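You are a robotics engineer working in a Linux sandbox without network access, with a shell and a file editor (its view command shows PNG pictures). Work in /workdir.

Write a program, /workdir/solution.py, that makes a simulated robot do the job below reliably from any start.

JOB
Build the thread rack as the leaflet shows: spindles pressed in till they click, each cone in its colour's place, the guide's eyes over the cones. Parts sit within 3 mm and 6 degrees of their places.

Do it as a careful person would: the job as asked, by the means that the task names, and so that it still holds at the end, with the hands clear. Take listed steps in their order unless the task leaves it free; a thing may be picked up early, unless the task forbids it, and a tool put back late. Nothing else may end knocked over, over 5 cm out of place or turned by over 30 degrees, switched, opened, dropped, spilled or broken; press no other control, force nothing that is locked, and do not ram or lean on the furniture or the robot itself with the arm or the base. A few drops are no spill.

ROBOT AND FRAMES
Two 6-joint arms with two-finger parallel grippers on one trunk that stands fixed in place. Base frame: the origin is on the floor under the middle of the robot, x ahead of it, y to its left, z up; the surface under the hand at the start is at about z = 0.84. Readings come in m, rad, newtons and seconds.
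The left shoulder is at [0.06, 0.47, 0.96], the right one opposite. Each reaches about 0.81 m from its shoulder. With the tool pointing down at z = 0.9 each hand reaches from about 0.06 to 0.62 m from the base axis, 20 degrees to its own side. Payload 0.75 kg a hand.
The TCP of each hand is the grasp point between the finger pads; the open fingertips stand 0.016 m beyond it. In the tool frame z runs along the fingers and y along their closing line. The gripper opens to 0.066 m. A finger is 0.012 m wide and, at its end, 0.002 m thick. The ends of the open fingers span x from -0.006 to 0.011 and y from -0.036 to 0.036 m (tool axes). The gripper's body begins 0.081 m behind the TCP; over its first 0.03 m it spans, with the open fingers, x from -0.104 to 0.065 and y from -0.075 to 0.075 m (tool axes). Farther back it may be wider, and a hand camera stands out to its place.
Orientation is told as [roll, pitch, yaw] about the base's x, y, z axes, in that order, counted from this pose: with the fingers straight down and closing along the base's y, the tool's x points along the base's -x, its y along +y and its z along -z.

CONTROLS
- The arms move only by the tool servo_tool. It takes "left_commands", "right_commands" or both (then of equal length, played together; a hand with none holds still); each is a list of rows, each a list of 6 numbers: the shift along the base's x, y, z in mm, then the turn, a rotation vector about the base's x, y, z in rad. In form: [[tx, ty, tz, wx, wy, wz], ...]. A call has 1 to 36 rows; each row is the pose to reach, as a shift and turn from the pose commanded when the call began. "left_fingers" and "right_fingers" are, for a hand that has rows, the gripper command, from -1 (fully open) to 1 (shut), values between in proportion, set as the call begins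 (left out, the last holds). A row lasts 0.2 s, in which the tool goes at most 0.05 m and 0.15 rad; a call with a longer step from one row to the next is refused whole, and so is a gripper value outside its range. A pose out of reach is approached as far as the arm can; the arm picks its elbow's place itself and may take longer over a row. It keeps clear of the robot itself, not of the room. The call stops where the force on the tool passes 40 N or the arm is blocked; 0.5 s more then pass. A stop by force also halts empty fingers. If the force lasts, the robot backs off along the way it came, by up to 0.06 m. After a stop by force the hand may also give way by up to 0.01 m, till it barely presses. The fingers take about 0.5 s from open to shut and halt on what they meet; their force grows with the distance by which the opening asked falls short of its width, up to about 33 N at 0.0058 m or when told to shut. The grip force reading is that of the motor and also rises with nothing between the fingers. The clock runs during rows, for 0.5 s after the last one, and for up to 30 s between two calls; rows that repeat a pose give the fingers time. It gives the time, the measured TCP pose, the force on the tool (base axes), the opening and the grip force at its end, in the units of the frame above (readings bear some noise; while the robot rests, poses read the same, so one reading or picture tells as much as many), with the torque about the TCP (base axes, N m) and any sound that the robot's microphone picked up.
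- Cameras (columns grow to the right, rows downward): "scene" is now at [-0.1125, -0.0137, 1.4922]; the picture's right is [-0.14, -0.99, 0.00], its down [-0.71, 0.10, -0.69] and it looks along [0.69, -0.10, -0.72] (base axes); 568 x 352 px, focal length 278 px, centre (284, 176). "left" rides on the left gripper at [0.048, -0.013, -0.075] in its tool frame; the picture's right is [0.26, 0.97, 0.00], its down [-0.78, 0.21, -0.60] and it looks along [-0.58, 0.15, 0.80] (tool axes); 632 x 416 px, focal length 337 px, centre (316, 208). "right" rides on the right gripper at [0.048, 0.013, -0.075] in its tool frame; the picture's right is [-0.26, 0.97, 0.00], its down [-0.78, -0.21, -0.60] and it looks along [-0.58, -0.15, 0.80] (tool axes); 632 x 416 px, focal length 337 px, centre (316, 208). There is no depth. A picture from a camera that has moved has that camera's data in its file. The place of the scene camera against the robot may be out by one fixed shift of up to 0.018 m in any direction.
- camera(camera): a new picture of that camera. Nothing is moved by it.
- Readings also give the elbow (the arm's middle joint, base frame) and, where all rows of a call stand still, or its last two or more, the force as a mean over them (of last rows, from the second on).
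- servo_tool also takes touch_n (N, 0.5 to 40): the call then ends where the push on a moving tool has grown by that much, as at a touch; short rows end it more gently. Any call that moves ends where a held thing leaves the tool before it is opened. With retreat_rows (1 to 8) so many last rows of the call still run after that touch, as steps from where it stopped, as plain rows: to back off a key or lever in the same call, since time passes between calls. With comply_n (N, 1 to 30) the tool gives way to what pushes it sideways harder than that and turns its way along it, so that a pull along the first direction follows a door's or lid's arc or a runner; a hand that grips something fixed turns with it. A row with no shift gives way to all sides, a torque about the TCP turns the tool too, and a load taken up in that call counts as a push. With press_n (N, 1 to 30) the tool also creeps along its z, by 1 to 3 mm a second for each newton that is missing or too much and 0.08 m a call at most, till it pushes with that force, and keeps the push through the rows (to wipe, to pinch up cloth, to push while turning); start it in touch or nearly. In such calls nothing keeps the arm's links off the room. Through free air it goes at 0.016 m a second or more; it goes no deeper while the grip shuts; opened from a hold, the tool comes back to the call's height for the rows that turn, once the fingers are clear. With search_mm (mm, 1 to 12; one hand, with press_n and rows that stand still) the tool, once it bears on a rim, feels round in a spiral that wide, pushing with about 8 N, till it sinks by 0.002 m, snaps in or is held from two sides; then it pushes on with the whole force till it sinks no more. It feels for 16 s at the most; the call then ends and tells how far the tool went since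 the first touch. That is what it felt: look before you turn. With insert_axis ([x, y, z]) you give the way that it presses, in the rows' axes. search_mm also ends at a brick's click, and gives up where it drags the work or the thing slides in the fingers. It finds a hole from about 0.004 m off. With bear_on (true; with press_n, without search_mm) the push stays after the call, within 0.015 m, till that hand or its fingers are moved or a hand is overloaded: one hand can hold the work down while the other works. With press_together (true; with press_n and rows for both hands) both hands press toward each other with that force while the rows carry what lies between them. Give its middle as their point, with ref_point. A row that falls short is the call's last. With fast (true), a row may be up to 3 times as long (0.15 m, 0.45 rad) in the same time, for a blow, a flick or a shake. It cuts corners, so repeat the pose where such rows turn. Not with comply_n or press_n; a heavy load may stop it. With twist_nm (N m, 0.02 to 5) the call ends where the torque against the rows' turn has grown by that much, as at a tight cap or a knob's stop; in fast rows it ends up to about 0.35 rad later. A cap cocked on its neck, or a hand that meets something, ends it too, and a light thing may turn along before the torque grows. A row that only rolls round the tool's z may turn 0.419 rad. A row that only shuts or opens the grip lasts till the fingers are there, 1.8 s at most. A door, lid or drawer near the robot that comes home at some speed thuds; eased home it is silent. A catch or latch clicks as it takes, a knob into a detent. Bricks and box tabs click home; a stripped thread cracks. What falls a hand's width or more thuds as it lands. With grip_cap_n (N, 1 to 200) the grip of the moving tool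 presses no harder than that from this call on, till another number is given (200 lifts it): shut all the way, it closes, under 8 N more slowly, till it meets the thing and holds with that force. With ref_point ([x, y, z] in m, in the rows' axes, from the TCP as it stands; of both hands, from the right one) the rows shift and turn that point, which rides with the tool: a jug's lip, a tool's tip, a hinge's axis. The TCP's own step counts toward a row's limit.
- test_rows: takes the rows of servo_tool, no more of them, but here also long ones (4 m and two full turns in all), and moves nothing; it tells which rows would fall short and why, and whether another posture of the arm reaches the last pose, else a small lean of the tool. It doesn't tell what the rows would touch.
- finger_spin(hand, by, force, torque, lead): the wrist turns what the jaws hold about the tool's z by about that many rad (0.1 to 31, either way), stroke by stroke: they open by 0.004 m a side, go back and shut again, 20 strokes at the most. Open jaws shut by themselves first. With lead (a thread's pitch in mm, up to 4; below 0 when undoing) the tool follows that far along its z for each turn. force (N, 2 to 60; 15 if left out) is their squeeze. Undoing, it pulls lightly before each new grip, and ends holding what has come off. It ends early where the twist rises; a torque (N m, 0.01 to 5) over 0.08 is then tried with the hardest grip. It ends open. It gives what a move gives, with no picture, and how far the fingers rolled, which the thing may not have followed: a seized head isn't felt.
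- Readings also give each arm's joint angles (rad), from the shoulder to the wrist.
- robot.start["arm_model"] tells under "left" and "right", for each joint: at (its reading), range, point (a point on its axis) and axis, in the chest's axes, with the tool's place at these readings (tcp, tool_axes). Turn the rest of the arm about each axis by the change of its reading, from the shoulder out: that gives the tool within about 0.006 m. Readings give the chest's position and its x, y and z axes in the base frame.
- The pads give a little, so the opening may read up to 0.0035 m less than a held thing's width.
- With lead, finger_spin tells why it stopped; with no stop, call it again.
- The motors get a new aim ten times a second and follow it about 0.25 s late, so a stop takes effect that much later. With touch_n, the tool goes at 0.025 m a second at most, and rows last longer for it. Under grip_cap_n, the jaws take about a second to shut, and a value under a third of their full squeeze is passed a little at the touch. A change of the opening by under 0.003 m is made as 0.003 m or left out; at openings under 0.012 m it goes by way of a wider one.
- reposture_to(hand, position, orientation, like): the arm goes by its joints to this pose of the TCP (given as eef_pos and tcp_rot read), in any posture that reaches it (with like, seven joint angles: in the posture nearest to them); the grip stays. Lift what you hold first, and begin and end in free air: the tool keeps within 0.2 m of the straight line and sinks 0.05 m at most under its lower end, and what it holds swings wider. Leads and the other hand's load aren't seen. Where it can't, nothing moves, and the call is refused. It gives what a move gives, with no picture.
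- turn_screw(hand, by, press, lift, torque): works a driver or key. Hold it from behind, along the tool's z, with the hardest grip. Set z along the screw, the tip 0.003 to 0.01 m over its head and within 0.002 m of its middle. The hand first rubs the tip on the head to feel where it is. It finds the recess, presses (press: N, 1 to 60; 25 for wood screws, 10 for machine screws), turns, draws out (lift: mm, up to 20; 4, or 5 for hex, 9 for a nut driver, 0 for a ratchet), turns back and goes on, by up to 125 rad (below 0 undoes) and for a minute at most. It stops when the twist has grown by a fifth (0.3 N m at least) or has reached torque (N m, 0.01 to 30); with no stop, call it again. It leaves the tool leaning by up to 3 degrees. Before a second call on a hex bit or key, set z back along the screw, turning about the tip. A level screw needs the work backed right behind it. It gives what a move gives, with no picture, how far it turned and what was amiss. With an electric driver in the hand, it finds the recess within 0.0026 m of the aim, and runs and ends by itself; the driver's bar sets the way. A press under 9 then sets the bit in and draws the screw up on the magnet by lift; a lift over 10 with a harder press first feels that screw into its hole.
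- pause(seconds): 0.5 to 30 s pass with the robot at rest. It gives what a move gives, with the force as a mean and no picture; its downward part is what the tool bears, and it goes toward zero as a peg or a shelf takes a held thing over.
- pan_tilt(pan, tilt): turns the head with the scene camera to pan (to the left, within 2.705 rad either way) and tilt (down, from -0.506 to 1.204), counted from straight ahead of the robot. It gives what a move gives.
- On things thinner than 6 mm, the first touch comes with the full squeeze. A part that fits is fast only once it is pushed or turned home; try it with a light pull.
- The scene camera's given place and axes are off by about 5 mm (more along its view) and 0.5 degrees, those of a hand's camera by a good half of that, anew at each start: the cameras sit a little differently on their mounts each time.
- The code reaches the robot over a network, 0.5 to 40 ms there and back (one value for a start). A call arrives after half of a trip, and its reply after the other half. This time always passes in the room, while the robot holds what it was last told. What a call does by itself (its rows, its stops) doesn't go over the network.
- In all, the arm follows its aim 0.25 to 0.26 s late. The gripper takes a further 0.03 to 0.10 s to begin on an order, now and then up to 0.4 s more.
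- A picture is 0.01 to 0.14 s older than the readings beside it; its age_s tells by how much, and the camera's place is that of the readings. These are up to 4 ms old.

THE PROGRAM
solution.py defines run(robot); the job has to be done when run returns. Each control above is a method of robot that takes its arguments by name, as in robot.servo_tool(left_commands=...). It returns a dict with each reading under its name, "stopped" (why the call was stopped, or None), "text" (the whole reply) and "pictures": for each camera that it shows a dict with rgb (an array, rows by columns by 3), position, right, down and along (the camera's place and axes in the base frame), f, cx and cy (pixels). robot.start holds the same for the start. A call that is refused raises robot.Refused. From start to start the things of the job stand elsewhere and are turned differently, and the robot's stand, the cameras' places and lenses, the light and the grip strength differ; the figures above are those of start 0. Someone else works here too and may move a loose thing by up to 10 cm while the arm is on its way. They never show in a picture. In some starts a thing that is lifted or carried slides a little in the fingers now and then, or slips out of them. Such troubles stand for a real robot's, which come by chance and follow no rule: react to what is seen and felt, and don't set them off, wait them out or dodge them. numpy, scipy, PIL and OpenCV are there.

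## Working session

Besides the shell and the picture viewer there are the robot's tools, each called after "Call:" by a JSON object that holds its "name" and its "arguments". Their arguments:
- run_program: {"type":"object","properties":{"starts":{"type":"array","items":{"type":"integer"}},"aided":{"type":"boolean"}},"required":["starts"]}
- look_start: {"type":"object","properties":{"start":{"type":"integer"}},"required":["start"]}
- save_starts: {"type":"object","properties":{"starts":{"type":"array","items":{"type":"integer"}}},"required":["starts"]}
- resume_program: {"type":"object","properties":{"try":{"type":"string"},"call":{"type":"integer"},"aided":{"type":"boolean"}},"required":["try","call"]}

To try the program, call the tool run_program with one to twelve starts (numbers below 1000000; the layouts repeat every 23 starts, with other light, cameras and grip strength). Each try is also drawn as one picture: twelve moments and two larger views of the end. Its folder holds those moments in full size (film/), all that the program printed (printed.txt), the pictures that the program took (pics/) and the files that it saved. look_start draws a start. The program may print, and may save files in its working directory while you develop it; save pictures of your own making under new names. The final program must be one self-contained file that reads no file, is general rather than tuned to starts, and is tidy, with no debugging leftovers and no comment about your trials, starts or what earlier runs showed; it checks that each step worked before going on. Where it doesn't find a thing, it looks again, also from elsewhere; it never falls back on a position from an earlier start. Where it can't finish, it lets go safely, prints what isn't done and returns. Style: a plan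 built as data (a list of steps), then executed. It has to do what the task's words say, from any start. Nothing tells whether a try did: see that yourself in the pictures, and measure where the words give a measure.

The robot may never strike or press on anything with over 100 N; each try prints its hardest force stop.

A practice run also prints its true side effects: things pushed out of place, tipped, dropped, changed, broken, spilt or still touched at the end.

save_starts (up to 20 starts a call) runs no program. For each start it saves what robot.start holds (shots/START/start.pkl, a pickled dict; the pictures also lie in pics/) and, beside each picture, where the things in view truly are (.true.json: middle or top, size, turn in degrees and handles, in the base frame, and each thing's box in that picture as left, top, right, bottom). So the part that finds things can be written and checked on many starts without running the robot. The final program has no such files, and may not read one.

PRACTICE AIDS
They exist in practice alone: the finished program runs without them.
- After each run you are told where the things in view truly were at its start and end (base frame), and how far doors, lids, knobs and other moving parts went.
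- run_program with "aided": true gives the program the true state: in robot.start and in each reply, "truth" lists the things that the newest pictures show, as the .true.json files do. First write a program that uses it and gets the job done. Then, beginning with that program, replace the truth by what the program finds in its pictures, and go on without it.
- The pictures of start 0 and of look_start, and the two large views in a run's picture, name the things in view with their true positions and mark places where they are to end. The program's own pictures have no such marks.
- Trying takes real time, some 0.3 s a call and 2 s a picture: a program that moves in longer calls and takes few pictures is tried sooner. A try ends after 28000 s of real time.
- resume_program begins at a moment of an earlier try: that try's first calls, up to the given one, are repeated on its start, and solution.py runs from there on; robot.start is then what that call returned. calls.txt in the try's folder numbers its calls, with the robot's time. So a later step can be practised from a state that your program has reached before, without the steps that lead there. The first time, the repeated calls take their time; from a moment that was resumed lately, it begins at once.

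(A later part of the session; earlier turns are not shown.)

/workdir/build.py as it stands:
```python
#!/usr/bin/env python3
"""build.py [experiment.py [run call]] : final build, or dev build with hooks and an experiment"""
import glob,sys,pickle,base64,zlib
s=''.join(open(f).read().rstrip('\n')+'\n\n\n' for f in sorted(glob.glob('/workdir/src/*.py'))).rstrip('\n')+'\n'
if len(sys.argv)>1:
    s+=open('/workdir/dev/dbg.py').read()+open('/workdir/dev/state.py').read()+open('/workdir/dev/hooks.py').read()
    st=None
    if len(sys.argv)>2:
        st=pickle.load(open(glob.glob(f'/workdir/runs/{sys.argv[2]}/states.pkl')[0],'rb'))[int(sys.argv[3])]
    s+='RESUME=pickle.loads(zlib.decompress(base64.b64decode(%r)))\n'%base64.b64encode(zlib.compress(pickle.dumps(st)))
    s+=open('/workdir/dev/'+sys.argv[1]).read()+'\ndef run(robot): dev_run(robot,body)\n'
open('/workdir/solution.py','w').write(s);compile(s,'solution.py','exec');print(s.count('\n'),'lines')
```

```bash
cd /workdir; cp -r src bak/src046; ./build.py; awk 'length>120' solution.py | wc -l; python3 -m pyflakes solution.py 2>&1 | head; sed -n 1,620p solution.py
```

```text
2453 lines
0
python3.13: No module named pyflakes
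"""Builds the thread rack of the leaflet with a two-armed robot."""
import contextlib
import dataclasses
import functools
import itertools
import math

import cv2
import numpy as np
from scipy import ndimage, optimize, spatial
from scipy.spatial.transform import Rotation

# ---------------------------------------------------------------------------
# Poses: 4 x 4 matrices in metres
# ---------------------------------------------------------------------------
MM = 0.001
DEG = math.pi / 180
X, Y, Z = range(3)
UP = np.array([0.0, 0.0, 1.0])
TOOL_DOWN = np.diag([-1.0, 1.0, -1.0])


def turn(vector):
    return cv2.Rodrigues(np.asarray(vector, float))[0]


def turn_of(matrix):
    return Rotation.from_matrix(matrix[:3, :3]).as_rotvec()


def rot(axis, angle):
    """Turn about axis X, Y or Z; an array of angles gives an array of matrices."""
    i, j = (axis + 1) % 3, (axis + 2) % 3
    out = np.zeros(np.shape(angle) + (3, 3))
    out[..., axis, axis] = 1
    out[..., i, i] = out[..., j, j] = np.cos(angle)
    out[..., j, i] = np.sin(angle)
    out[..., i, j] = -out[..., j, i]
    return out


def pose(place=(0, 0, 0), rotation=None):
    out = np.eye(4)
    out[:3, 3] = place
    if rotation is not None:
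        out[:3, :3] = rotation
    return out


def inverse(t):
    return pose(-t[:3, :3].T @ t[:3, 3], t[:3, :3].T)


def apply(t, points):
    return np.asarray(points, float) @ t[:3, :3].T + t[:3, 3]


def moved(t, shift, spin=(0, 0, 0)):
    """The pose shifted, and turned about its own origin, in the outer frame's axes."""
    return pose(t[:3, 3] + shift, turn(spin) @ t[:3, :3])


def lifted(t, height):
    return moved(t, UP * height)


def backed(tool, distance):
    return tool @ pose((0, 0, -distance))


def gap(a, b):
    """Shift and turn that take pose a to pose b."""
    return np.r_[b[:3, 3] - a[:3, 3], turn_of(b[:3, :3] @ a[:3, :3].T)]


def small_move(six):
    return pose(six[:3], turn(six[3:]))


def adjoint(t):
    """Takes a small shift and turn from a pose's own axes to the outer frame."""
    out = np.zeros((6, 6))
    out[:3, :3] = out[3:, 3:] = t[:3, :3]
    out[:3, 3:] = np.cross(t[:3, 3], t[:3, :3].T).T
    return out


def between(a, b, count):
    """Poses on the straight way from a to b, without a."""
    step = gap(a, b) / count
    return [moved(a, step[:3] * i, step[3:] * i) for i in range(1, count + 1)]


def norm(v):
    return np.sqrt(np.square(v).sum(-1))


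def unit(v):
    v = np.asarray(v, float)
    return v / np.maximum(norm(v), 1e-12)[..., None]


def lean(t):
    """Angle between a pose's z axis and the vertical."""
    return math.acos(np.clip(t[2, 2], -1, 1))


def heading(v):
    return math.atan2(v[1], v[0])


def wrap(a, period=2 * math.pi):
    return (a + period / 2) % period - period / 2


# ---------------------------------------------------------------------------
# Solids and the shapes made of them (sizes in mm)
# ---------------------------------------------------------------------------
def thinned(points, spacing):
    return points[np.unique(np.round(points / spacing), axis=0, return_index=True)[1]]


class Hull:
    """A convex solid, given by its corners."""

    def __init__(self, corners):
        self.corners = np.array(corners, float) * MM
        hull = spatial.ConvexHull(self.corners)
        self.planes = np.unique(hull.equations.round(7), axis=0)
        self.faces = self.corners[hull.simplices]

    def skin(self, spacing):
        """Points all over the surface."""
        points = []
        for face in self.faces:
            n = int(norm(face - face[[1, 2, 0]]).max() / spacing * 2) + 1
            shares = [(i, j, n - i - j) for i in range(n + 1) for j in range(n + 1 - i)]
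            points.append(np.array(shares) @ face / n)
        return np.vstack([self.corners, thinned(np.vstack(points), spacing)])

    def distance(self, points):
        return (points @ self.planes[:, :3].T + self.planes[:, 3]).max(1)

    def hides(self, points, eye, margin):
        """Whether the line from each point to the eye passes through the solid."""
        start = points @ self.planes[:, :3].T + self.planes[:, 3] - margin
        rate = (eye - points) @ self.planes[:, :3].T
        cut = -start / np.where(np.abs(rate) < 1e-12, 1e-12, rate)
        entering = rate <= -1e-12
        return (np.where(entering, cut, 0).max(1, initial=0)
                < np.where(entering, 1, cut).min(1, initial=1))


def block(x0, x1, y0, y1, z0, z1):
    return Hull(list(itertools.product((x0, x1), (y0, y1), (z0, z1))))


class Frustum:
    """A cut cone along z, with radius r0 at z0 and r1 at z1, and perhaps a bore."""

    def __init__(self, z0, r0, z1, r1, bore=0.0, at=(0, 0)):
        self.z0, self.r0, self.z1, self.r1, self.bore = np.array([z0, r0, z1, r1, bore]) * MM
        self.at = np.array([*at, 0.0]) * MM
        self.slope = (self.r1 - self.r0) / (self.z1 - self.z0)
        self.corners = np.vstack([circle(z, r, at, 16)[0] for z, r in ((z0, r0), (z1, r1))])

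    def radius(self, z):
        return self.r0 + self.slope * (z - self.z0)

    def skin(self, spacing):
        rings = [(z, self.radius(z)) for z in np.linspace(self.z0, self.z1, int((self.z1 - self.z0) / spacing) + 2)]
        rings += [(z, r) for z in (self.z0, self.z1) for r in np.arange(0, self.radius(z) - spacing / 2, 1.5 * spacing)]
        return np.vstack([circle(z / MM, r / MM, self.at / MM, int(6 * r / spacing) + 4)[0] for z, r in rings])

    def distance(self, points):
        p = points - self.at
        out = norm(p[:, :2]) - self.radius(np.clip(p[:, 2], self.z0, self.z1))
        return np.maximum(out, np.maximum(self.z0 - p[:, 2], p[:, 2] - self.z1))

    def hides(self, points, eye, margin):
        p, ray = points - self.at, eye - points
        rise = np.where(np.abs(ray[:, 2]) < 1e-9, 1e-9, ray[:, 2])
        ends = np.sort([(self.z0 - margin - p[:, 2]) / rise, (self.z1 + margin - p[:, 2]) / rise], axis=0)
        near, far = np.clip(ends, 0, 1)
        r, growth = self.radius(p[:, 2]) + margin, self.slope * rise
        a = (ray[:, :2] ** 2).sum(1) - growth ** 2
        b = (p[:, :2] * ray[:, :2]).sum(1) - r * growth
        steps = np.array([near, far, np.clip(-b / np.maximum(a, 1e-12), near, far)])
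        off_axis = norm(p[:, :2] + steps[..., None] * ray[:, :2])
        inside = (off_axis < r + steps * growth).any(0)
        return (near < far) & inside & (off_axis.max(0) > self.bore - margin)

    def outline(self, eye, count):
        """The two lines along which the side turns away from the eye."""
        e = eye - self.at
        ratio = self.radius(e[2]) / max(math.hypot(e[0], e[1]), 1e-9)
        if abs(ratio) >= 1:
            return []
        angles = heading(e) + np.array([-1, 1]) * math.acos(ratio)
        return [segment(*((self.at + [r * math.cos(a), r * math.sin(a), z]) / MM
                          for z, r in ((self.z0, self.r0), (self.z1, self.r1))), count) for a in angles]


class Ball:
    def __init__(self, r):
        self.r = r * MM
        self.corners = np.vstack([np.eye(3), -np.eye(3)]) * self.r

    def distance(self, points):
        return norm(points) - self.r

    def hides(self, points, eye, margin):
        ray = eye - points
        nearest = np.clip(-(points * ray).sum(1) / (ray ** 2).sum(1), 0, 1)
        return norm(points + nearest[:, None] * ray) < self.r + margin


def segment(a, b, count=None):
    """Points on a straight edge, and its direction at each."""
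    a, b = np.array(a, float), np.array(b, float)
    count = count or int(np.clip(norm(b - a) / 1.5, 5, 60))
    share = (np.arange(count) + 1) / (count + 1)
    return (a + share[:, None] * (b - a)) * MM, np.tile(unit(b - a), (count, 1))


def circle(z, r, at=(0, 0), count=None):
    count = count or int(np.clip(r * 4, 24, 72))
    a = np.arange(count) * 2 * math.pi / count
    points = np.c_[at[0] + r * np.cos(a), at[1] + r * np.sin(a), np.full(count, z)]
    return points * MM, np.c_[-np.sin(a), np.cos(a), np.zeros(count)]


def rectangle(x0, x1, y0, y1, z):
    corners = [(x0, y0, z), (x1, y0, z), (x1, y1, z), (x0, y1, z)]
    return [segment(corners[i - 1], corners[i]) for i in range(4)]


def uprights(x0, x1, y0, y1, z0, z1):
    return [segment((x, y, z0), (x, y, z1)) for x in (x0, x1) for y in (y0, y1)]


def block_edges(x0, x1, y0, y1, z0, z1):
    return rectangle(x0, x1, y0, y1, z0) + rectangle(x0, x1, y0, y1, z1) + uprights(x0, x1, y0, y1, z0, z1)


class Shape:
    """A kind of thing: its solids, its sharp edges, and the round sides that show an outline."""

    def __init__(self, solids, edges=(), sides=()):
        self.solids, self.edges, self.sides = solids, list(edges), sides
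        self.corners = np.vstack([s.corners for s in solids])
        self.middle = (self.corners.min(0) + self.corners.max(0)) / 2
        self.size = norm(self.corners - self.middle).max()
        self.height = self.corners[:, Z].max()

    def skin(self):
        return np.vstack([s.skin(7 * MM) for s in self.solids])

    def contour(self, eye):
        """Points, directions and edge numbers of all that may show as an edge from the eye."""
        lines = list(self.edges)
        for side in self.sides:
            lines += side.outline(eye, int(np.clip((side.z1 - side.z0) / (2 * MM), 4, 40)))
        return (np.vstack([p for p, _ in lines]), np.vstack([d for _, d in lines]),
                np.concatenate([np.full(len(p), i) for i, (p, _) in enumerate(lines)]))

    def hides(self, points, eye, margin):
        hidden = np.zeros(len(points), bool)
        ray, offset = unit(eye - points), self.middle - points
        near = (offset ** 2).sum(1) - (offset * ray).sum(1) ** 2 < (self.size + abs(margin) * 2) ** 2
        if near.any():
            hidden[near] = np.any([s.hides(points[near], eye, margin) for s in self.solids], axis=0)
        return hidden

    def distance(self, points):
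        return np.min([s.distance(points) for s in self.solids], axis=0)


class Squashed(Shape):
    """A soft shape as it looks when it is pressed together along a direction, to a share of its width."""

    def __init__(self, shape, direction, share):
        super().__init__(shape.solids, shape.edges, shape.sides)
        self.press, self.release = (np.eye(3) + (s - 1) * np.outer(direction, direction) for s in (share, 1 / share))

    def contour(self, eye):
        points, directions, lines = super().contour(eye @ self.release)
        return points @ self.press, directions @ self.press, lines

    def hides(self, points, eye, margin):
        return super().hides(points @ self.release, eye @ self.release, margin)


# ---------------------------------------------------------------------------
# The kit. Each shape has its origin in the middle of its foot.
# ---------------------------------------------------------------------------
TABLE = 0.84
BOARD_TOP = TABLE + 11 * MM
BOARD_HALF = np.array([150, 360]) * MM
TABLE_AREA = np.array([[-210, -600], [280, 600]]) * MM
STAND_PLACES = [(-95, 180), (0, 180), (95, 180)]
MAST_BLOCK_PLACE = (50, 325)
BASE_TOP = 18
HOLE_PLACES = {"left": (-22, 85), "middle": (-22, 0), "right": (-22, -85)}
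SOCKET_PLACE = (42, 0)


def round_shape(solids, rims):
    return Shape(solids, [circle(z, r) for z, r in rims], solids)


def make_base():
    slab = (-60, 60, -125, 125, 0, BASE_TOP)
    x = SOCKET_PLACE[0]
    socket = (x - 13.7, x + 13.7, -13.7, 13.7, BASE_TOP, 44)
    edges = block_edges(*slab) + block_edges(*socket) + rectangle(x - 6.6, x + 6.6, -6.6, 6.6, 44)
    return Shape([block(*slab), block(*socket)], edges + [circle(BASE_TOP, 5.35, at) for at in HOLE_PLACES.values()])


def make_guide():
    hub, bar = (-10.7, 10.7, -10.7, 10.7, 0, 21.7), (-4.5, 4.5, -91.3, 91.3, 0.5, 11.5)
    solids, edges = [block(*hub), block(*bar)], block_edges(*hub) + block_edges(*bar)
    for _, y in HOLE_PLACES.values():
        solids += [Frustum(1.5, 8.4, 4.5, 8.4, 5, (-64, y)), block(-56, -4.5, y - 1.3, y + 1.3, 1.7, 4.3)]
        edges += [circle(3, 8.9, (-64, y)), circle(3, 4.6, (-64, y))]
    return Shape(solids, edges)


BOARD = Shape([block(-150, 150, -360, 360, -11, 0)], rectangle(-148.3, 148.3, -358.3, 358.3, 0))
TABLE_TOP = Shape([block(-212, 470, -610, 610, -100, -11)])
BARE_TABLE = Shape([block(-190, 195, -570, 570, -100, -11)])
STAND = round_shape([Frustum(0, 13.9, 19.5, 13.9)], [(0, 13.9), (19.5, 13.9)])
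MAST_BLOCK = Shape([block(-20, 20, -20, 20, 0, 29.5)], block_edges(-20, 20, -20, 20, 0, 29.5))
LEAFLET = Shape([Hull([(x, y, z) for y in (-235, 235) for x, z in ((195, -11), (330, 275), (400, 275), (400, -11))])])
BASE = make_base()
GUIDE = make_guide()
SPINDLE = round_shape([Frustum(0, 5, 84, 5), Frustum(84, 5, 90, 3.4)], [(0, 5), (84, 5), (90, 3.4)])
PAD = round_shape([Frustum(0, 27.9, 9, 27.9, 5.6)], [(0, 27.9), (9, 27.9), (9, 5.6), (0, 5.6)])
HOLDER = round_shape([Frustum(0, 18.9, 36, 14.5, 5.55)], [(0, 18.9), (36, 14.5), (36, 5.55), (0, 5.55)])
CONE = round_shape([Frustum(0, 23.5, 9.5, 22.4), Frustum(9.5, 27.7, 97, 19), Frustum(97, 10.3, 106, 9.5, 6.9)],
                   [(0, 23.5), (9.5, 27.7), (97, 19), (97, 10.3), (106, 9.5), (106, 6.9), (0, 20.9)])
MAST = Shape([block(-6, 6, -6, 6, 0, 196), block(-4.5, 4.5, -4.5, 4.5, 196, 200)],
             block_edges(-6, 6, -6, 6, 0, 196) + rectangle(-4.5, 4.5, -4.5, 4.5, 200))

# ---------------------------------------------------------------------------
# The robot's build
# ---------------------------------------------------------------------------
SIDES = {"left": 1, "right": -1}
SHOULDER = np.array([0.06, 0.47, 0.96])
UPPER_ARM, FOREARM, HAND = np.array([0.06, 0.0, 0.3]), 0.3, 0.1997
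WRIST_TO_TOOL = rot(Y, math.pi / 2)
LOWEST = np.array([-2.0, -1.5, 0.42, -2.97, 0.14, -2.97])
HIGHEST = np.array([2.0, 1.15, 2.7, 2.97, 2.1, 2.97])
SPARE = 0.04
WIDEST = 66 * MM
PADS_GIVE = 1.3 * MM
DECK = Shape([block(-200, 220, -700, 700, 600, 835)])
CAMERA_AXES = np.array([[-0.2562, 0.9666, 0], [-0.7758, -0.2056, -0.5965], [-0.5766, -0.1528, 0.8026]]).T


def make_finger(side):
    """One finger in the tool's axes, with the gripper shut."""
    def mirrored(points):
        return [(x, side * y, z) for x, y, z in points]

    a, b, inner, lower, outer = mirrored([(9.54, 0.32, 16.35), (-0.56, -0.05, 15.44), (18.75, 5.7, -35),
                                          (-18.54, 4.93, -35), (20.12, 21.91, -35)])
    blade = [a, b, inner, lower, outer] + mirrored([(-0.5, 1.5, 15.4), (-18.5, 21.9, -35)])
    root = mirrored((x, y, z) for x, z in ((19, -35), (27.5, -45), (28.8, -52), (24, -59), (-18.5, -35), (-24, -59))
                    for y in (1.6 - 0.1 * z, 7 - 0.43 * z))
    slide = mirrored(itertools.product((-22, 20), (3, 34), (-59, -83)))
    return Shape([Hull(blade), Hull(root), Hull(slide)], [segment(a, b, 6), segment(b, lower), segment(a, outer)])


FINGERS = {side: make_finger(side) for side in (1, -1)}
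PALM = Shape([block(-30, 26, -75, 75, -111, -83), block(-30, 30, -30, 30, -175, -111),
              Hull([(x, y, z) for y in (-23, 23) for x, z in ((-102, -95), (-112, -117), (-100, -135), (-70, -150),
                                                               (-30, -150), (-30, -111))])])
CAMERA_CASES = {side: Shape([block(26, 67, -side * 27, -side * 2, -102, -74)]) for side in (1, -1)}
LIMB_SHARES = np.array([0, 0.3, 0.55, 0.8, 1, 1.2, 1.35, 1.5, 1.65, 1.78, 1.9, 2, 2.2])
LIMB_WEIGHTS = np.clip(1 - np.abs(LIMB_SHARES[:, None] - np.arange(4)), 0, 1)
LIMB_BALLS = [Shape([Ball(r)]) for r in (90, 60, 60, 65, 70, 55, 40, 40, 45, 55, 55, 50, 45)]


def camera_mount(side):
    """Where a hand's camera is meant to sit, in the tool's axes."""
    mirror = np.diag([1, -side, 1])
    axes = Rotation.from_matrix(mirror @ CAMERA_AXES @ np.diag([-side, 1, 1])).as_matrix()
    return pose((0.048, -side * 0.013, -0.075), axes)


def links(shoulder, q):
    """For joint angles (..., 6): the tool's pose, the joints' axes, and shoulder, elbow, wrist and TCP."""
    q = np.asarray(q, float)
    upper = rot(Z, q[..., 0]) @ rot(Y, q[..., 1])
    fore = upper @ rot(Y, q[..., 2] - math.pi / 2) @ rot(X, q[..., 3])
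    hand = fore @ rot(Y, q[..., 4]) @ rot(X, q[..., 5])
    elbow = shoulder + upper @ UPPER_ARM
    wrist = elbow + fore[..., X] * FOREARM
    tool = np.zeros(q.shape[:-1] + (4, 4))
    tool[..., :3, :3], tool[..., :3, 3], tool[..., 3, 3] = hand @ WRIST_TO_TOOL, wrist + hand[..., X] * HAND, 1
    zero = np.zeros_like(elbow)
    axes = np.stack([zero + UP, upper[..., Y], upper[..., Y], fore[..., X], fore[..., Y], hand[..., X]], -2)
    return tool, axes, np.stack([zero + shoulder, elbow, wrist, tool[..., :3, 3]], -2)


def joint_angles(shoulder, tool):
    """Joint angles for tool poses (..., 4, 4), elbow up; a pose out of reach gets a straight arm."""
    wrist = tool[..., :3, 3] - HAND * tool[..., :3, Z] - shoulder
    upper, crook, span = norm(UPPER_ARM), math.atan2(UPPER_ARM[X], UPPER_ARM[Z]), norm(wrist)
    bend = np.arccos(np.clip((span ** 2 - upper ** 2 - FOREARM ** 2) / (2 * upper * FOREARM), -1, 1))
    rise = np.arcsin(wrist[..., Z] / span) + np.arctan2(FOREARM * np.sin(bend), upper + FOREARM * np.cos(bend))
    waist = np.arctan2(wrist[..., Y], wrist[..., X])
    m = np.swapaxes(rot(Z, waist) @ rot(Y, bend - rise), -1, -2) @ tool[..., :3, :3] @ WRIST_TO_TOOL.T
    return np.stack([waist, math.pi / 2 - crook - rise, bend + crook, np.arctan2(m[..., 1, 0], -m[..., 2, 0]),
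                     np.arccos(np.clip(m[..., 0, 0], -1, 1)), np.arctan2(m[..., 0, 1], m[..., 0, 2])], -1)


def joint_twists(shoulder, q):
    """Shift (of the origin) and turn that one radian of each joint gives: (..., 6 joints, 6)."""
    _, axes, points = links(shoulder, q)
    return np.concatenate([np.cross(points[..., [0, 0, 1, 2, 2, 2], :], axes), axes], -1)


def weight_torques(shoulder, q):
    """Torque of the arm's own weight about each joint, in N m."""
    tool, _, points = links(shoulder, q)
    middles = np.stack([0.32 * points[..., 0, :] + 0.68 * points[..., 1, :], points[..., 1:3, :].mean(-2),
                        tool[..., :3, :] @ np.array([-0.008, 0, -0.11, 1])], -2)
    carried = np.array([[0, 0, 0], [1, 1, 1], [0, 1, 1], [0, 0, 1], [0, 0, 1], [0, 0, 1]]) * [7.8, 7.4, 6.4]
    twists, moments = joint_twists(shoulder, q), carried @ middles
    return twists[..., 4] * moments[..., X] - twists[..., 3] * moments[..., Y] - twists[..., Z] * carried.sum(1)


def joint_room(q):
    """How far the joint nearest to its limit is from it."""
    return np.minimum(q - LOWEST, HIGHEST - q).min(-1)


def grip_axes(azimuth, tilt):
    """The tool's axes with level fingers and the camera on top, leaning from straight down by tilt."""
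    return rot(Z, azimuth) @ rot(Y, -tilt) @ np.diag([1.0, -1.0, -1.0])


# ---------------------------------------------------------------------------
# What is believed of where things, hands and cameras are: one Kalman filter
# ---------------------------------------------------------------------------
def doubts(shift, spin):
    """Six standard deviations from millimetres and degrees, each given as one number or three."""
    return np.r_[np.broadcast_to(shift, 3) * MM, np.broadcast_to(spin, 3) * DEG]


class Belief:
    """The values and the covariance of all corrections."""

    def __init__(self):
        self.value, self.cov = np.zeros(0), np.zeros((0, 0))

    def add(self, deviations):
        part = slice(len(self.value), len(self.value) + len(deviations))
        self.value, self.cov = np.pad(self.value, (0, len(deviations))), np.pad(self.cov, (0, len(deviations)))
        self.cov[part, part] = np.diag(np.square(deviations))
        return part

    def fade(self, part, keep, cov):
        """Keeps only a share of what is known of a part; the rest gives way to cov."""
        self.value[part] *= keep
        self.cov[part, :] *= keep
        self.cov[:, part] *= keep
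        self.cov[part, part] += (1 - keep ** 2) * cov


class Body:
    """Something whose pose is an offset from its parent's, with a correction that the belief holds."""
    may_move = False

    def __init__(self, belief, name, shape=None, rim=-0.1 * MM):
        self.belief, self.name, self.shape, self.rim = belief, name, shape, rim
        self.part = belief.add(np.zeros(6))
        self.parent, self.offset, self.missing = None, None, False

    @property
    def pose(self):
        own = self.offset @ small_move(self.belief.value[self.part])
        return self.parent.pose @ own if self.parent else own

    @property
    def known(self):
        return self.offset is not None and not self.missing and (self.parent is None or self.parent.known)

    @property
    def middle(self):
        return apply(self.pose, self.shape.middle)

    def sway(self):
        """How the body shifts and turns with each number of the belief."""
        out = self.parent.sway() if self.parent else np.zeros((6, len(self.belief.value)))
        out[:, self.part] += adjoint(self.pose)
        return out

    def spread(self, deviations, about):
        axes = np.eye(6) if about is None else adjoint(inverse(self.pose) @ about)
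        return axes * np.square(deviations) @ axes.T

    def put(self, where, deviations, parent=None, about=None):
        """Begins anew with this pose, doubted along and about the axes of the pose `about` (or its own)."""
        self.parent, self.offset = parent, inverse(parent.pose) @ where if parent else where
        self.belief.value[self.part], self.missing = 0, False
        self.belief.fade(self.part, 0, self.spread(deviations, about))

    def loosen(self, deviations, about=None):
        self.belief.cov[self.part, self.part] += self.spread(deviations, about)

    def jolt(self):
        """What an unnoticed jolt would add to the belief's covariance."""
        out = np.zeros_like(self.belief.cov)
        out[self.part, self.part] = self.spread(*self.jolt_doubt())
        return out


# ---------------------------------------------------------------------------
# Seeing: the edges of the shapes are fitted to the edges in a picture
# ---------------------------------------------------------------------------
GAMMA = 2.2
DIRECTIONS = 12
NEAR_REACHES = [4, 3, 2, 1.5, 1.2, 1, 1]
WIDE_REACHES = [6.5] + NEAR_REACHES
FAR_REACHES = [12, 9] + WIDE_REACHES
AGREEING = 0.25
MAT_FLOOR = 2


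@dataclasses.dataclass(frozen=True)
class Tint:
    """A colour as logarithms of red to green, blue to green and brightness, in light that gives the mat its tint."""
    mean: tuple
    spread: tuple


MAT_TINT = np.array([-0.28, 0.01, 0.0])
MAT_IN_ANY_LIGHT = [Tint(MAT_TINT + np.array([1, -0.75, 0]) * warmth, (0.08, 0.08, 9.0))
                    for warmth in (0.02, 0.1, -0.06, 0.17, -0.13)]


def vivid(image):
    grey = image.mean(2, keepdims=True)
    return grey + 1.5 * (image - grey)


def peaks(scores, least, radius, count):
    """(row, column) of the highest scores that lie well apart."""
    scores, found = scores.copy(), []
    while len(found) < count and scores.max() > least:
        found.append(np.unravel_index(scores.argmax(), scores.shape))
        cv2.circle(scores, (int(found[-1][1]), int(found[-1][0])), int(radius), 0, -1)
    return found


def standing_out(tints, floors, width):
    """How much each pixel differs from the floor round it. The floors are numbered from 1.
    On the mat, what is merely darker is taken for a shadow."""
    floors = floors * (ndimage.minimum_filter(floors, 5) == ndimage.maximum_filter(floors, 5))
    excess = np.zeros_like(tints)
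    for number in np.unique(floors[floors > 0]):
        excess[floors == number] = tints[floors == number] - np.median(tints[floors == number], 0)
    filled = excess[tuple(ndimage.distance_transform_edt(floors == 0, return_distances=False, return_indices=True))]
    shading = cv2.medianBlur(np.clip(128 + 100 * filled, 0, 255).astype(np.uint8), 2 * int(2.5 * width) + 1)
    local = excess - (shading - 127.5) / 100
    excess[..., 2] = np.minimum(excess, local)[..., 2].clip(0)
    excess[floors != MAT_FLOOR] = local[floors != MAT_FLOOR]
    contrast = np.square(excess / (0.1, 0.1, 0.2)).sum(2)
    return (contrast ** 2 / (contrast ** 2 + 1) * (floors > 0)).astype(np.float32)


def rod_scores(marked, length, width):
    """For each pixel, how much more a rod through it is marked than its sides and ends are, and its heading."""
    best, headings, half = np.zeros_like(marked), np.zeros(marked.shape), int(length / 2 + 3 * width)
    half_rod, flank = (length / 4, 0, length / 2), (0, 1.6 * width, length)
    end = (length / 2 + 1.6 * width, 0, 2 * width)
    for angle in np.arange(0, 180, 4) * DEG:
        along, across = np.tensordot(rot(Z, -angle)[:2, :2], np.indices((2 * half + 1,) * 2)[::-1] - half, 1)
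        patches = [(np.abs(along - side * a) < size / 2) & (np.abs(across - side * b) < width / 2)
                   for a, b, size in (half_rod, flank, end) for side in (-1, 1)]
        means = [cv2.filter2D(marked, -1, patch / patch.sum()) for patch in patches]
        score = np.min(means[:2], 0) - np.max(means[2:], 0)
        best, headings = np.maximum(best, score), np.where(score > best, angle, headings)
    return best, headings


@dataclasses.dataclass
class Trace:
    """The part of a body's contour that a camera should see, in the body's own axes."""
    points: np.ndarray
    directions: np.ndarray
    weights: np.ndarray


class View:
    """One picture and the camera that took it."""

    def __init__(self, picture, camera, arm):
        self.camera, self.arm, self.focal, self.sights = camera, arm, picture["f"], {}
        self.centre = np.array([picture["cx"], picture["cy"]]) - 0.5
        self.rgb = np.asarray(picture["rgb"], np.float32)
        self.size = np.array(self.rgb.shape[1::-1])
        self.light = cv2.GaussianBlur(vivid((self.rgb / 255) ** GAMMA), (0, 0), 0.6)
        red, green, blue = np.moveaxis(np.log(cv2.GaussianBlur(self.rgb, (0, 0), 0.8) + 8), 2, 0)
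        self.tints = np.dstack([red - green, blue - green, (red + green + blue) / 3 - 4])

    def project(self, points):
        local = apply(inverse(self.camera.pose), points)
        return self.centre + self.focal * local[..., :2] / np.maximum(local[..., 2:], 1e-3)

    def shows(self, pixels):
        return ((pixels > 4) & (pixels < self.size - 5)).all(-1)

    def unhidden(self, points, blockers):
        """Which of these points are in the picture and well clear of the blockers (shape, pose, margin)."""
        shown, eye = self.shows(self.project(points)), self.camera.pose[:3, 3]
```

```bash
cd /workdir; sed -n 620,1100p solution.py
```

```text
        shown, eye = self.shows(self.project(points)), self.camera.pose[:3, 3]
        for shape, where, margin in blockers:
            back = inverse(where)
            shown[shown] = ~shape.hides(apply(back, points[shown]), apply(back, eye), margin + 2 * MM)
        return shown

    def point_at(self, pixels, height):
        """Where the rays of these pixels meet a level plane."""
        eye = self.camera.pose
        rays = (np.asarray(pixels) - self.centre) / self.focal @ eye[:3, :2].T + eye[:3, Z]
        return eye[:3, 3] + rays * (height - eye[Z, 3]) / np.minimum(rays[..., Z:], -1e-3)

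    def rates(self, points):
        """Pixels of some points, their depth, and how the pixels move with a shift and turn of the points."""
        eye = self.camera.pose
        local = apply(inverse(eye), points)
        depth = np.maximum(local[:, Z:], 1e-3)
        slopes = local[:, :2] / depth
        by_shift = (eye[:3, :2].T - slopes[..., None] * eye[:3, Z]) * (self.focal / depth)[..., None]
        by_turn = np.cross(points[:, None], by_shift)
        return self.centre + self.focal * slopes, depth[:, 0], np.concatenate([by_shift, by_turn], -1)

    def lay_out(self, trace, where):
        """Pixels, their normals, depths and rates for a trace at a pose."""
        pixels, depth, rates = self.rates(apply(where, trace.points))
        along = unit(np.einsum("nij,nj->ni", rates[..., :3], trace.directions @ where[:3, :3].T))
        return pixels, np.c_[-along[:, 1], along[:, 0]], depth, rates

    def trace(self, shape, where, blockers):
        """Works out which edges of a shape show; blockers are (shape, pose, margin)."""
        eye = self.camera.pose[:3, 3]
        points, directions, lines = shape.contour(apply(inverse(where), eye))
        pixels, normals, depth, _ = self.lay_out(Trace(points, directions, None), where)
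        shown = np.flatnonzero(self.shows(pixels) & (depth > 0.02))
        for other, place, margin in [(shape, where, -0.05 * MM)] + blockers:
            if len(shown):
                back = inverse(place)
                shown = shown[~other.hides(apply(back @ where, points[shown]), apply(back, eye), margin)]
        shown = shown[np.unique(np.c_[lines[shown], pixels[shown] // 2], axis=0, return_index=True)[1]]
        pixels, normals, lines = pixels[shown], normals[shown], lines[shown]
        apart = pixels[:, None] - pixels
        blurred_together = ((norm(apart) < 12) & (np.abs((apart * normals[:, None]).sum(-1)) < 2.5)
                            & (lines[:, None] != lines) & (np.abs(normals @ normals.T) > 0.9)).any(1)
        weights = np.minimum(1, 5 / np.bincount(lines)[lines]) * np.where(blurred_together, 0.15, 1)
        return Trace(points[shown], directions[shown], weights)

    def nearest_edges(self, pixels, normals, reach):
        """For each point, the offset of the likeliest edge along its normal, and how clear that edge is."""
        half = int(max(3, 2.5 * reach)) * 2 + 2
        steps = np.arange(-half, half + 1) / 2
        sideways = np.c_[normals[:, 1], -normals[:, 0]]
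        profile = 0
        for aside in (-1, 0, 1):
            grid = ((pixels + aside * sideways)[:, None] + steps[:, None] * normals[:, None]).astype(np.float32)
            profile = profile + cv2.remap(self.light, grid, None, cv2.INTER_CUBIC, borderMode=cv2.BORDER_REPLICATE) / 3
        slope = norm(profile[:, 2:] - profile[:, :-2])
        before, here, after, steps = slope[:, :-2], slope[:, 1:-1], slope[:, 2:], steps[2:-2]
        level = np.maximum(profile[:, 2:-2].mean(-1), 0.004)
        strength = here * 255 / GAMMA * level ** (1 / GAMMA - 1)
        score = np.where((here >= before) & (here > after), strength / (strength + 12), 0)
        best = np.arange(len(pixels)), (score * np.exp(-0.5 * (steps / reach) ** 2)).argmax(1)
        bend = np.minimum(before[best] - 2 * here[best] + after[best], -1e-9)
        offsets = steps[best[1]] + 0.5 * np.clip(0.5 * (before[best] - after[best]) / bend, -0.5, 0.5)
        return offsets, (score[best] > 0) * strength[best] ** 2 / (strength[best] ** 2 + 36)

    def support(self, trace, where):
        """The share of a trace that lies on edges of the picture."""
        if len(trace.points) == 0:
            return 0.0
        offsets, clear = self.nearest_edges(*self.lay_out(trace, where)[:2], 1.5)
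        return float(np.mean(np.minimum(1, 1.5 * clear) * np.exp(-0.5 * (offsets / 0.8) ** 2)))

    def edge_maps(self):
        """How much each pixel looks like an edge, for each direction of the edge's normal."""
        image = cv2.GaussianBlur(vivid(self.rgb), (0, 0), 1.0)
        dx, dy = cv2.Sobel(image, -1, 1, 0) / 8, cv2.Sobel(image, -1, 0, 1) / 8
        xx, xy, yy = (dx * dx).sum(2), (dx * dy).sum(2), (dy * dy).sum(2)
        angles = np.arange(DIRECTIONS, dtype=np.float32)[:, None, None] * math.pi / DIRECTIONS
        slopes = np.sqrt(np.abs((xx + yy) / 2 + (xx - yy) / 2 * np.cos(2 * angles) + xy * np.sin(2 * angles)))
        excess = np.maximum(slopes - np.roll(slopes, DIRECTIONS // 2, 0), 0)
        return excess / (excess + 3)

    def slide(self, pixels, normals, reach, slack=0):
        """Slides a contour over the picture: the best few (score, shift) within reach."""
        rim = reach + slack
        total, chosen = 0, np.unique(np.linspace(0, len(pixels) - 1, 90).astype(int))
        kinds = np.round(np.arctan2(normals[:, 1], normals[:, 0]) * DIRECTIONS / math.pi).astype(int) % DIRECTIONS
        for pixel, kind in zip(pixels[chosen], kinds[chosen]):
            window = cv2.getRectSubPix(self.edge_maps[kind], (2 * rim + 1,) * 2, tuple(pixel))
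            total = total + (cv2.dilate(window, np.ones((2 * slack + 1,) * 2)) if slack else window)
        total = cv2.GaussianBlur(total / len(chosen), (0, 0), 0.5 + slack / 2)
        total -= np.median(total)
        rows, columns = np.nonzero(total == cv2.dilate(total, np.ones((5, 5))))
        return [(float(total[rows[i], columns[i]]), np.array([columns[i], rows[i]]) - rim)
                for i in np.argsort(-total[rows, columns])[:4]]

    def likeness(self, tint, rows=slice(None), columns=slice(None)):
        return np.exp(-0.5 * (((self.tints[rows, columns] - tint.mean) / tint.spread) ** 2).sum(-1)).astype(np.float32)

    def tinted(self, kind, where):
        """How well the picture's colours suit a thing of this kind at this pose."""
        core = np.vstack([0.6 * s.corners + 0.4 * s.corners.mean(0) for s in kind.shape.solids[kind.coloured]])
        pixels = self.project(apply(where, core))
        columns, rows = pixels[self.shows(pixels)].round().astype(int).T
        return float(self.likeness(kind.tint, rows, columns).sum() / len(pixels))

    def sees(self, body, needed=0.4):
        support, count = self.sights.get(body, (0, 0))
        return support > needed and count >= 15

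    def misses(self, body, needed=0.4, points=30):
        support, count = self.sights.get(body, (0, 0))
        return support <= needed and count >= points


def rough_shifts(view, traces):
    """Finds roughly where each body's contour lies, so that the shifts of all agree with the belief."""
    belief, eye_sway = view.camera.belief, view.camera.sway()
    entries = []
    for body, trace in traces.items():
        if len(trace.points) < 12 or body.shape is BOARD:
            continue
        pixels, normals, _, rates = view.lay_out(trace, body.pose)
        sway, middle = body.sway() - eye_sway, rates.mean(0)
        cov = sway @ belief.cov @ sway.T
        doubt = math.sqrt(np.trace(middle @ cov @ middle.T))
        warp = math.sqrt(np.einsum("nij,jk,nik->", rates - middle, cov, rates - middle) / len(rates))
        found = view.slide(pixels, normals, int(np.clip(3 * doubt + 3, 6, 80)), int(min(warp / 1.5, 4)))
        worth = 40 * min(1.0, len(pixels) / 40)
        entries.append((body, middle @ sway, 1.5 + warp / 2, [(worth * (s - 0.12), at) for s, at in found]))
    if not entries:
        return {}
    entries.sort(key=lambda entry: -entry[3][0][0])
    rates = np.vstack([entry[1] for entry in entries])
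    cov = rates @ belief.cov @ rates.T + np.diag(np.repeat([entry[2] ** 2 for entry in entries], 2))
    beam = [(0.0, {})]
    for i, entry in enumerate(entries):
        beam += [(gain + worth, {**shifts, i: at}) for gain, shifts in beam for worth, at in entry[3] if worth > 0]

        def cost(guess):
            rows = [2 * k + axis for k in guess[1] for axis in (0, 1)]
            shifts = np.ravel(list(guess[1].values()))
            return shifts @ np.linalg.solve(cov[np.ix_(rows, rows)], shifts) / 2 - guess[0]

        beam = sorted(beam, key=cost)[:8]
    return {entries[i][0]: at for i, at in beam[0][1].items()}


@dataclasses.dataclass
class Fit:
    """A state of the belief, what the picture adds to the state before, and (support, points in view) of each body."""
    value: np.ndarray
    cov: np.ndarray
    information: np.ndarray
    pull: np.ndarray
    sights: dict = None

    def gain_over(self, other):
        return sum((support - other.sights[body][0]) * min(count, other.sights[body][1], 150)
                   for body, (support, count) in self.sights.items())


def posterior(cov, information):
    out = np.linalg.solve(np.eye(len(cov)) + cov @ information, cov)
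    return (out + out.T) / 2


class Observation:
    """Refines the belief from one picture. Blockers are (shape, pose, margin) of what is not fitted."""

    def __init__(self, view, bodies, blockers):
        self.view, self.bodies, self.blockers, self.belief = view, bodies, blockers, view.camera.belief
        self.value, self.cov = self.belief.value.copy(), self.belief.cov.copy()

    def traces(self, chosen):
        solids = {body: (body.shape, body.pose, body.rim) for body in self.bodies if body.known}
        return {body: self.view.trace(body.shape, body.pose,
                                      self.blockers + [solid for other, solid in solids.items() if other is not body])
                for body in chosen}

    def fit_edges(self, bodies, shifts, reaches):
        """Moves the belief till the bodies' edges lie on the picture's, first by the shifts, then by the reaches."""
        view, belief = self.view, self.belief
        for stage, reach in enumerate([None] * bool(shifts) + reaches):
            if stage < 2 or reach in (4, 1.5):
                traces = self.traces(bodies)
            information, pull, eye_sway = np.zeros_like(self.cov), np.zeros_like(self.value), view.camera.sway()
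            for body, trace in traces.items():
                if len(trace.points) < 4 or (reach is None and body not in shifts):
                    continue
                pixels, normals, depth, rates = view.lay_out(trace, body.pose)
                if reach is None:
                    offsets, weights = normals @ shifts[body], np.full(len(pixels), 1.5 / len(pixels))
                else:
                    offsets, clear = view.nearest_edges(pixels, normals, reach)
                    noise = (0.4 * reach) ** 2 + (0.3 * MM * view.focal / depth) ** 2
                    weights = trace.weights * clear / (1 + (offsets / (0.5 * reach)) ** 2) / noise
                rows, sway = np.einsum("ni,nij->nj", normals, rates), body.sway() - eye_sway
                information += sway.T @ (rows.T * weights @ rows) @ sway
                pull += sway.T @ (rows.T @ (weights * offsets))
            pull += information @ (belief.value - self.value)
            cov = posterior(belief.cov, information)
            belief.value = self.value + cov @ pull
        return Fit(belief.value, cov, information, pull)

    def attempt(self, cov, reaches, fresh=(), start=None):
        """One fit, from the belief or from an earlier fit, and once more without the bodies that do not agree."""
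        self.belief.value, self.belief.cov = self.value, cov
        if start:
            shifts, chosen = {}, [body for body in self.bodies if start.sights[body][0] > AGREEING]
        else:
            shifts = rough_shifts(self.view, self.traces([body for body in self.bodies if body not in fresh]))
            shifts.update({body: np.zeros(2) for body in fresh})
            chosen = [body for body in self.bodies if body in shifts or body.shape is BOARD]
        for _ in range(2):
            self.belief.value = start.value if start else self.value
            fit = self.fit_edges(chosen, shifts, reaches)
            fit.sights = {body: (self.view.support(trace, body.pose), len(trace.points))
                          for body, trace in self.traces(self.bodies).items()}
            agreeing = [body for body, (support, count) in fit.sights.items() if support > AGREEING and count >= 6]
            if set(agreeing) == set(chosen):
                break
            chosen = agreeing
        return fit

    def least_doubt(self, fit, jolts):
        """The belief's covariance with only those jolts added that it takes to explain a fit."""
        def surprise(cov):
            return (np.linalg.slogdet(np.eye(len(cov)) + cov @ fit.information)[1]
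                    - fit.pull @ posterior(cov, fit.information) @ fit.pull)

        cov = self.cov
        for _ in jolts:
            wider = min((cov + jolt for jolt in jolts), key=surprise)
            if surprise(wider) > surprise(cov) - 4:
                break
            cov = wider
        return cov

    def refine(self, fresh=(), reaches=NEAR_REACHES):
        """The fresh bodies have just been found in this picture. If others fit badly, they or the camera may
        have been jolted. Returns (support, points in view) for each body."""
        fit = self.attempt(self.cov, reaches, fresh)
        poor = [body for body, (support, count) in fit.sights.items()
                if support < 0.78 and count >= 25 and body.may_move and body not in fresh]
        if poor:
            self.belief.value = self.value
            jolts = [body.jolt() for body in poor + [self.view.arm] if body]
            second = self.attempt(self.cov + sum(jolts), FAR_REACHES, fresh)
            if second.gain_over(fit) > 8:
                second = self.attempt(self.least_doubt(second, jolts), NEAR_REACHES[1:], start=second)
                fit = second if second.gain_over(fit) > 8 else fit
        self.belief.value, self.belief.cov = fit.value.copy(), fit.cov
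        return fit.sights


# ---------------------------------------------------------------------------
# An arm: its calibration, and moves that allow for the softness and friction of its joints
# ---------------------------------------------------------------------------
class Trouble(Exception):
    """A step did not go as meant."""


JOINT_SIGNS = {"left": np.array([-1, 1, 1, -1, 1, -1]), "right": np.ones(6)}
JOINT_OFFSET_DOUBT = np.full(6, 0.025)
JOINT_SAG_DOUBT = np.array([0, 0.004, 0.005, 0.03, 0.03, 0.03])
JOINT_PLAY_DOUBT = np.array([0, 0, 0, 0.008, 0.008, 0.008])
NEARBY_DOUBT = doubts(0.7, 0.25)
SAG = np.array([0, 0.0036, 0.0033, 0.018, 0.014, 0.0])
FRICTION = np.array([0.005, 0.004, 0.004, 0.005, 0.005, 0.005])
LOAD_FRICTION = np.array([0, 0.0018, 0.0018, 0, 0, 0])
SOFTNESS = np.array([0.0036, 0.0036, 0.0033, 0.018, 0.014, 0.014])


class Arm(Body):
    """Its pose is where the tool truly is; q are the joint angles as read."""
    known = True

    def __init__(self, robot, belief, name):
        super().__init__(belief, name)
        self.robot, self.side = robot, SIDES[name]
        self.shoulder = SHOULDER * [1, self.side, 1]
        self.errors = belief.add(np.r_[JOINT_OFFSET_DOUBT, JOINT_SAG_DOUBT, JOINT_PLAY_DOUBT])
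        belief.fade(self.part, 0, np.diag(NEARBY_DOUBT ** 2))
        self.fingers = {side: Body(belief, "finger", FINGERS[side], 1.0 * MM) for side in (1, -1)}
        self.q = self.planned = self.aim = self.held = self.grip = self.partner = self.way_out = None
        self.trim, self.heard, self.pose_key, self.last_pose = np.zeros(3), "", None, None
        self.read(robot.start)
        self.camera = Body(belief, name)
        self.camera.put(self.pose @ camera_mount(self.side), doubts((2, 2, 3.5), 0.35), self)

    # -- calibration --
    def error_terms(self, q):
        load = weight_torques(self.shoulder, q)
        return np.stack([np.ones_like(load), load, np.tanh(load / 0.05)], -2)

    def bend(self, q):
        return (self.error_terms(q) * self.belief.value[self.errors].reshape(3, 6)).sum(-2)

    def tool(self, q):
        return links(self.shoulder, q + self.bend(q))[0] @ small_move(self.belief.value[self.part])

    def angles_for(self, poses):
        true = joint_angles(self.shoulder, np.asarray(poses) @ inverse(small_move(self.belief.value[self.part])))
        return true - self.bend(true - self.bend(true))

    @property
    def pose(self):
        key = (self.q.tobytes(), self.belief.value[self.part.start:self.errors.stop].tobytes())
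        if key != self.pose_key:
            self.pose_key, self.last_pose = key, self.tool(self.q)
        return self.last_pose

    def sway(self):
        out = np.zeros((6, len(self.belief.value)))
        twists = joint_twists(self.shoulder, self.q + self.bend(self.q))
        out[:, self.errors] = np.tile(twists.T, 3) * self.error_terms(self.q).ravel()
        out[:, self.part] = adjoint(self.pose)
        return out

    def jolt_doubt(self):
        return doubts(2.5, 0.6), None

    def read(self, reply):
        """Takes over the readings of a reply."""
        rotation = Rotation.from_euler("xyz", reply[self.name + "_tcp_rot"]).as_matrix() @ TOOL_DOWN
        q = joint_angles(self.shoulder, pose(reply[self.name + "_eef_pos"], rotation))
        if self.q is not None:
            self.belief.fade(self.part, math.exp(-norm(q - self.q) / 0.8 - 0.003), np.diag(NEARBY_DOUBT ** 2))
        self.q, self.width, self.force = q, reply[self.name + "_gripper_width"], np.array(reply[self.name + "_force"])
        for side, finger in self.fingers.items():
            finger.put(self.pose @ pose((0, side * self.width / 2, 0)), doubts((0.1, 0.3, 0.1), 0.2), self)

    def solids(self, q=None, width=None):
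        """(shape, pose) of the palm, the camera's case, the limbs and, last, the two fingers."""
        q, width = self.q if q is None else q, self.width if width is None else width
        tool, _, points = links(self.shoulder, q + self.bend(q))
        return ([(PALM, tool), (CAMERA_CASES[self.side], tool)]
                + [(ball, pose(at)) for ball, at in zip(LIMB_BALLS, LIMB_WEIGHTS @ points)]
                + [(FINGERS[side], tool @ pose((0, side * width / 2, 0))) for side in (1, -1)])

    # -- moves --
    def take_reply(self, reply):
        self.read(reply)
        self.partner.read(reply)
        self.heard += str(reply.get("heard") or "")
        return reply

    def lead(self, q, way):
        """How far a joint's aim must lie beyond q for it to stay (way 0) or to move (way 1 or -1)."""
        load = weight_torques(self.shoulder, q)
        return -SAG * load + way * (FRICTION + LOAD_FRICTION * np.abs(load))

    def reset_aim(self):
        """Makes the aim known again after a call that left it open. The tool must be in free air."""
        aim = self.q + self.lead(self.q, 0)
        tool = links(self.shoulder, aim)[0]
        angles = Rotation.from_matrix(tool[:3, :3] @ TOOL_DOWN).as_euler("xyz")
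        self.take_reply(self.robot.reposture_to(
            hand=self.name, position=tool[:3, 3].tolist(), orientation=angles.tolist(),
            like=np.insert(aim * JOINT_SIGNS[self.name], 2, 0).tolist()))
        self.aim, self.planned = tool, self.q

    def send(self, aims, opening=None):
        """Plays tool poses as rows, in as many calls as they need."""
        poses = [self.aim]
        for aim in aims:
            step = gap(poses[-1], aim)
            poses += between(poses[-1], aim, int(max(norm(step[:3]) / 0.048, norm(step[3:]) / 0.125)) + 1)
        fingers = {} if opening is None else {self.name + "_fingers": float(np.clip(1 - 2 * opening / WIDEST, -1, 1))}
        poses.pop(0)
        while poses:
            rows = np.array([gap(self.aim, p) for p in poses[:36]]) * [1000, 1000, 1000, 1, 1, 1]
            rows = rows[:np.argmax(np.r_[norm(rows[:, 3:]) > 1.6, True])]
            reply = self.take_reply(self.robot.servo_tool(**{self.name + "_commands": rows.tolist()}, **fingers))
            if reply["stopped"]:
                self.aim, self.planned = links(self.shoulder, self.q)[0], self.q
                raise Trouble(f"the {self.name} arm was stopped: {reply['stopped']}")
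            if "out of reach" in reply["text"]:
                self.aim, self.planned = links(self.shoulder, self.q + self.lead(self.q, 0))[0], self.q
                raise Trouble(f"the {self.name} arm fell short")
            self.aim, poses = poses[len(rows) - 1], poses[len(rows):]

    def follow(self, path, opening=None):
        """Goes through closely spaced joint angles without looking at the readings on the way."""
        ways = np.tanh(np.diff(path, axis=0, prepend=[self.q]) / 0.002)
        self.send(links(self.shoulder, path + self.lead(path, ways))[0], opening)
        self.planned, self.trim = path[-1], np.zeros(3)

    def slide(self, goal):
        """Moves the tool along a straight line, or as near it as the joints go, slowly, in one go."""
        start = self.tool(self.planned)
        count = int(norm(gap(start, goal) * [1, 1, 1, 0.15, 0.15, 0.15]) / (8 * MM)) + 1
        self.follow(np.clip(self.angles_for(between(start, goal, count)), LOWEST - SPARE, HIGHEST + SPARE))

    def reachable(self, poses):
        q = self.angles_for(poses)
        if joint_room(q).min() < -SPARE:
            raise Trouble(f"the {self.name} arm does not reach")
        return q

    def lagging(self, q):
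        """Which way, and how clearly, shoulder and elbow have yet to turn to reach these angles."""
        behind = (q - self.q) * (LOAD_FRICTION > 0) / 0.003
        return behind - np.clip(behind, -1, 1)

    def step(self, goal):
        """One short move that also takes out what the last one missed. The waist would stick on a
        small turn and then jump, so the wrist makes up for it."""
        plan, aim = self.reachable(goal), moved(goal, self.trim)
        q, way = self.angles_for(aim), np.tanh((plan - self.planned) / 0.001 + self.lagging(plan))
        off = q[0] - self.q[0]
        way[0] = 0.6 * np.sign(off) * (abs(off) > 0.006)
        if not way[0]:
            sideways = np.cross(UP, apply(aim, [0, 0, -HAND]) - self.shoulder)
            q = self.angles_for(moved(aim, 0, np.cross(aim[:3, Z], sideways) * off / HAND))
        self.send([links(self.shoulder, q + self.lead(q, way))[0]])
        self.planned, miss = plan, goal[:3, 3] - self.pose[:3, 3]
        if not way[0]:
            self.trim = np.clip(self.trim + 0.5 * miss, -5 * MM, 5 * MM)
        return miss

    def glide(self, goal, stride):
        """Moves the tool along a straight line in corrected steps. False if something holds it up."""
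        start = self.tool(self.planned)
        way = goal[:3, 3] - start[:3, 3]
        for target in between(start, goal, int(norm(way) / stride) + 1):
            lag = self.step(target) @ unit(way)
            if lag > 11 * MM or (lag > 4 * MM and self.force[Z] * unit(way)[Z] < -7):
                return False
        return True

    def settle(self, goal, play):
        """Takes out what is left of a miss; play is what may stay of it, along x, y and z."""
        for _ in range(3):
            if norm((goal[:3, 3] - self.pose[:3, 3]) / play) > 1:
                self.step(goal)

    def push(self, tool, point, force):
        """Bears straight down through a point, and steers the tool back over this pose."""
        q = self.reachable(moved(tool, (tool - self.pose)[:3, 3] * [0.4, 0.4, -1]))
        torques = joint_twists(self.shoulder, q) @ np.r_[-force * UP, np.cross(point, -force * UP)]
        self.send([links(self.shoulder, q + self.lead(q, np.tanh(self.lagging(q))) + SOFTNESS * torques)[0]] * 2)
        self.planned, self.trim = self.q, np.zeros(3)

    def set_fingers(self, opening):
        self.send([self.aim] * 4, opening)

    @property
    def gripping(self):
        return self.width > (0.55 * self.grip.width - 1) * MM

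    @property
    def clicked(self):
        return self.heard.rfind("snap") > self.heard.rfind("pop")


# ---------------------------------------------------------------------------
# The work cell: what stands where, and how the arms get about in it
# ---------------------------------------------------------------------------
TRAVEL_ROOM = 22 * MM
PARKED = np.array([0.3, -0.5, 1.65])


class Thing(Body):
    """A thing on the table; depth is how far it must rise to come free of its parent."""

    def __init__(self, belief, name, kind):
        super().__init__(belief, name, kind.shape)
        self.kind, self.depth, self.mounted, self.may_move = kind, 0.0, False, kind.loose
        self.lost_at, self.seen_close, self.right_way_round = None, False, math.inf

    def put(self, where, deviations, parent=None, about=None):
        super().put(where, deviations, parent, about)
        self.shape = self.kind.shape
        if self.kind.soft and isinstance(parent, Arm):
            self.shape = Squashed(self.shape, self.offset[Y, :3], (parent.width + PADS_GIVE) / parent.grip.width / MM)

    def jolt_doubt(self):
        if isinstance(self.parent, Arm):
```

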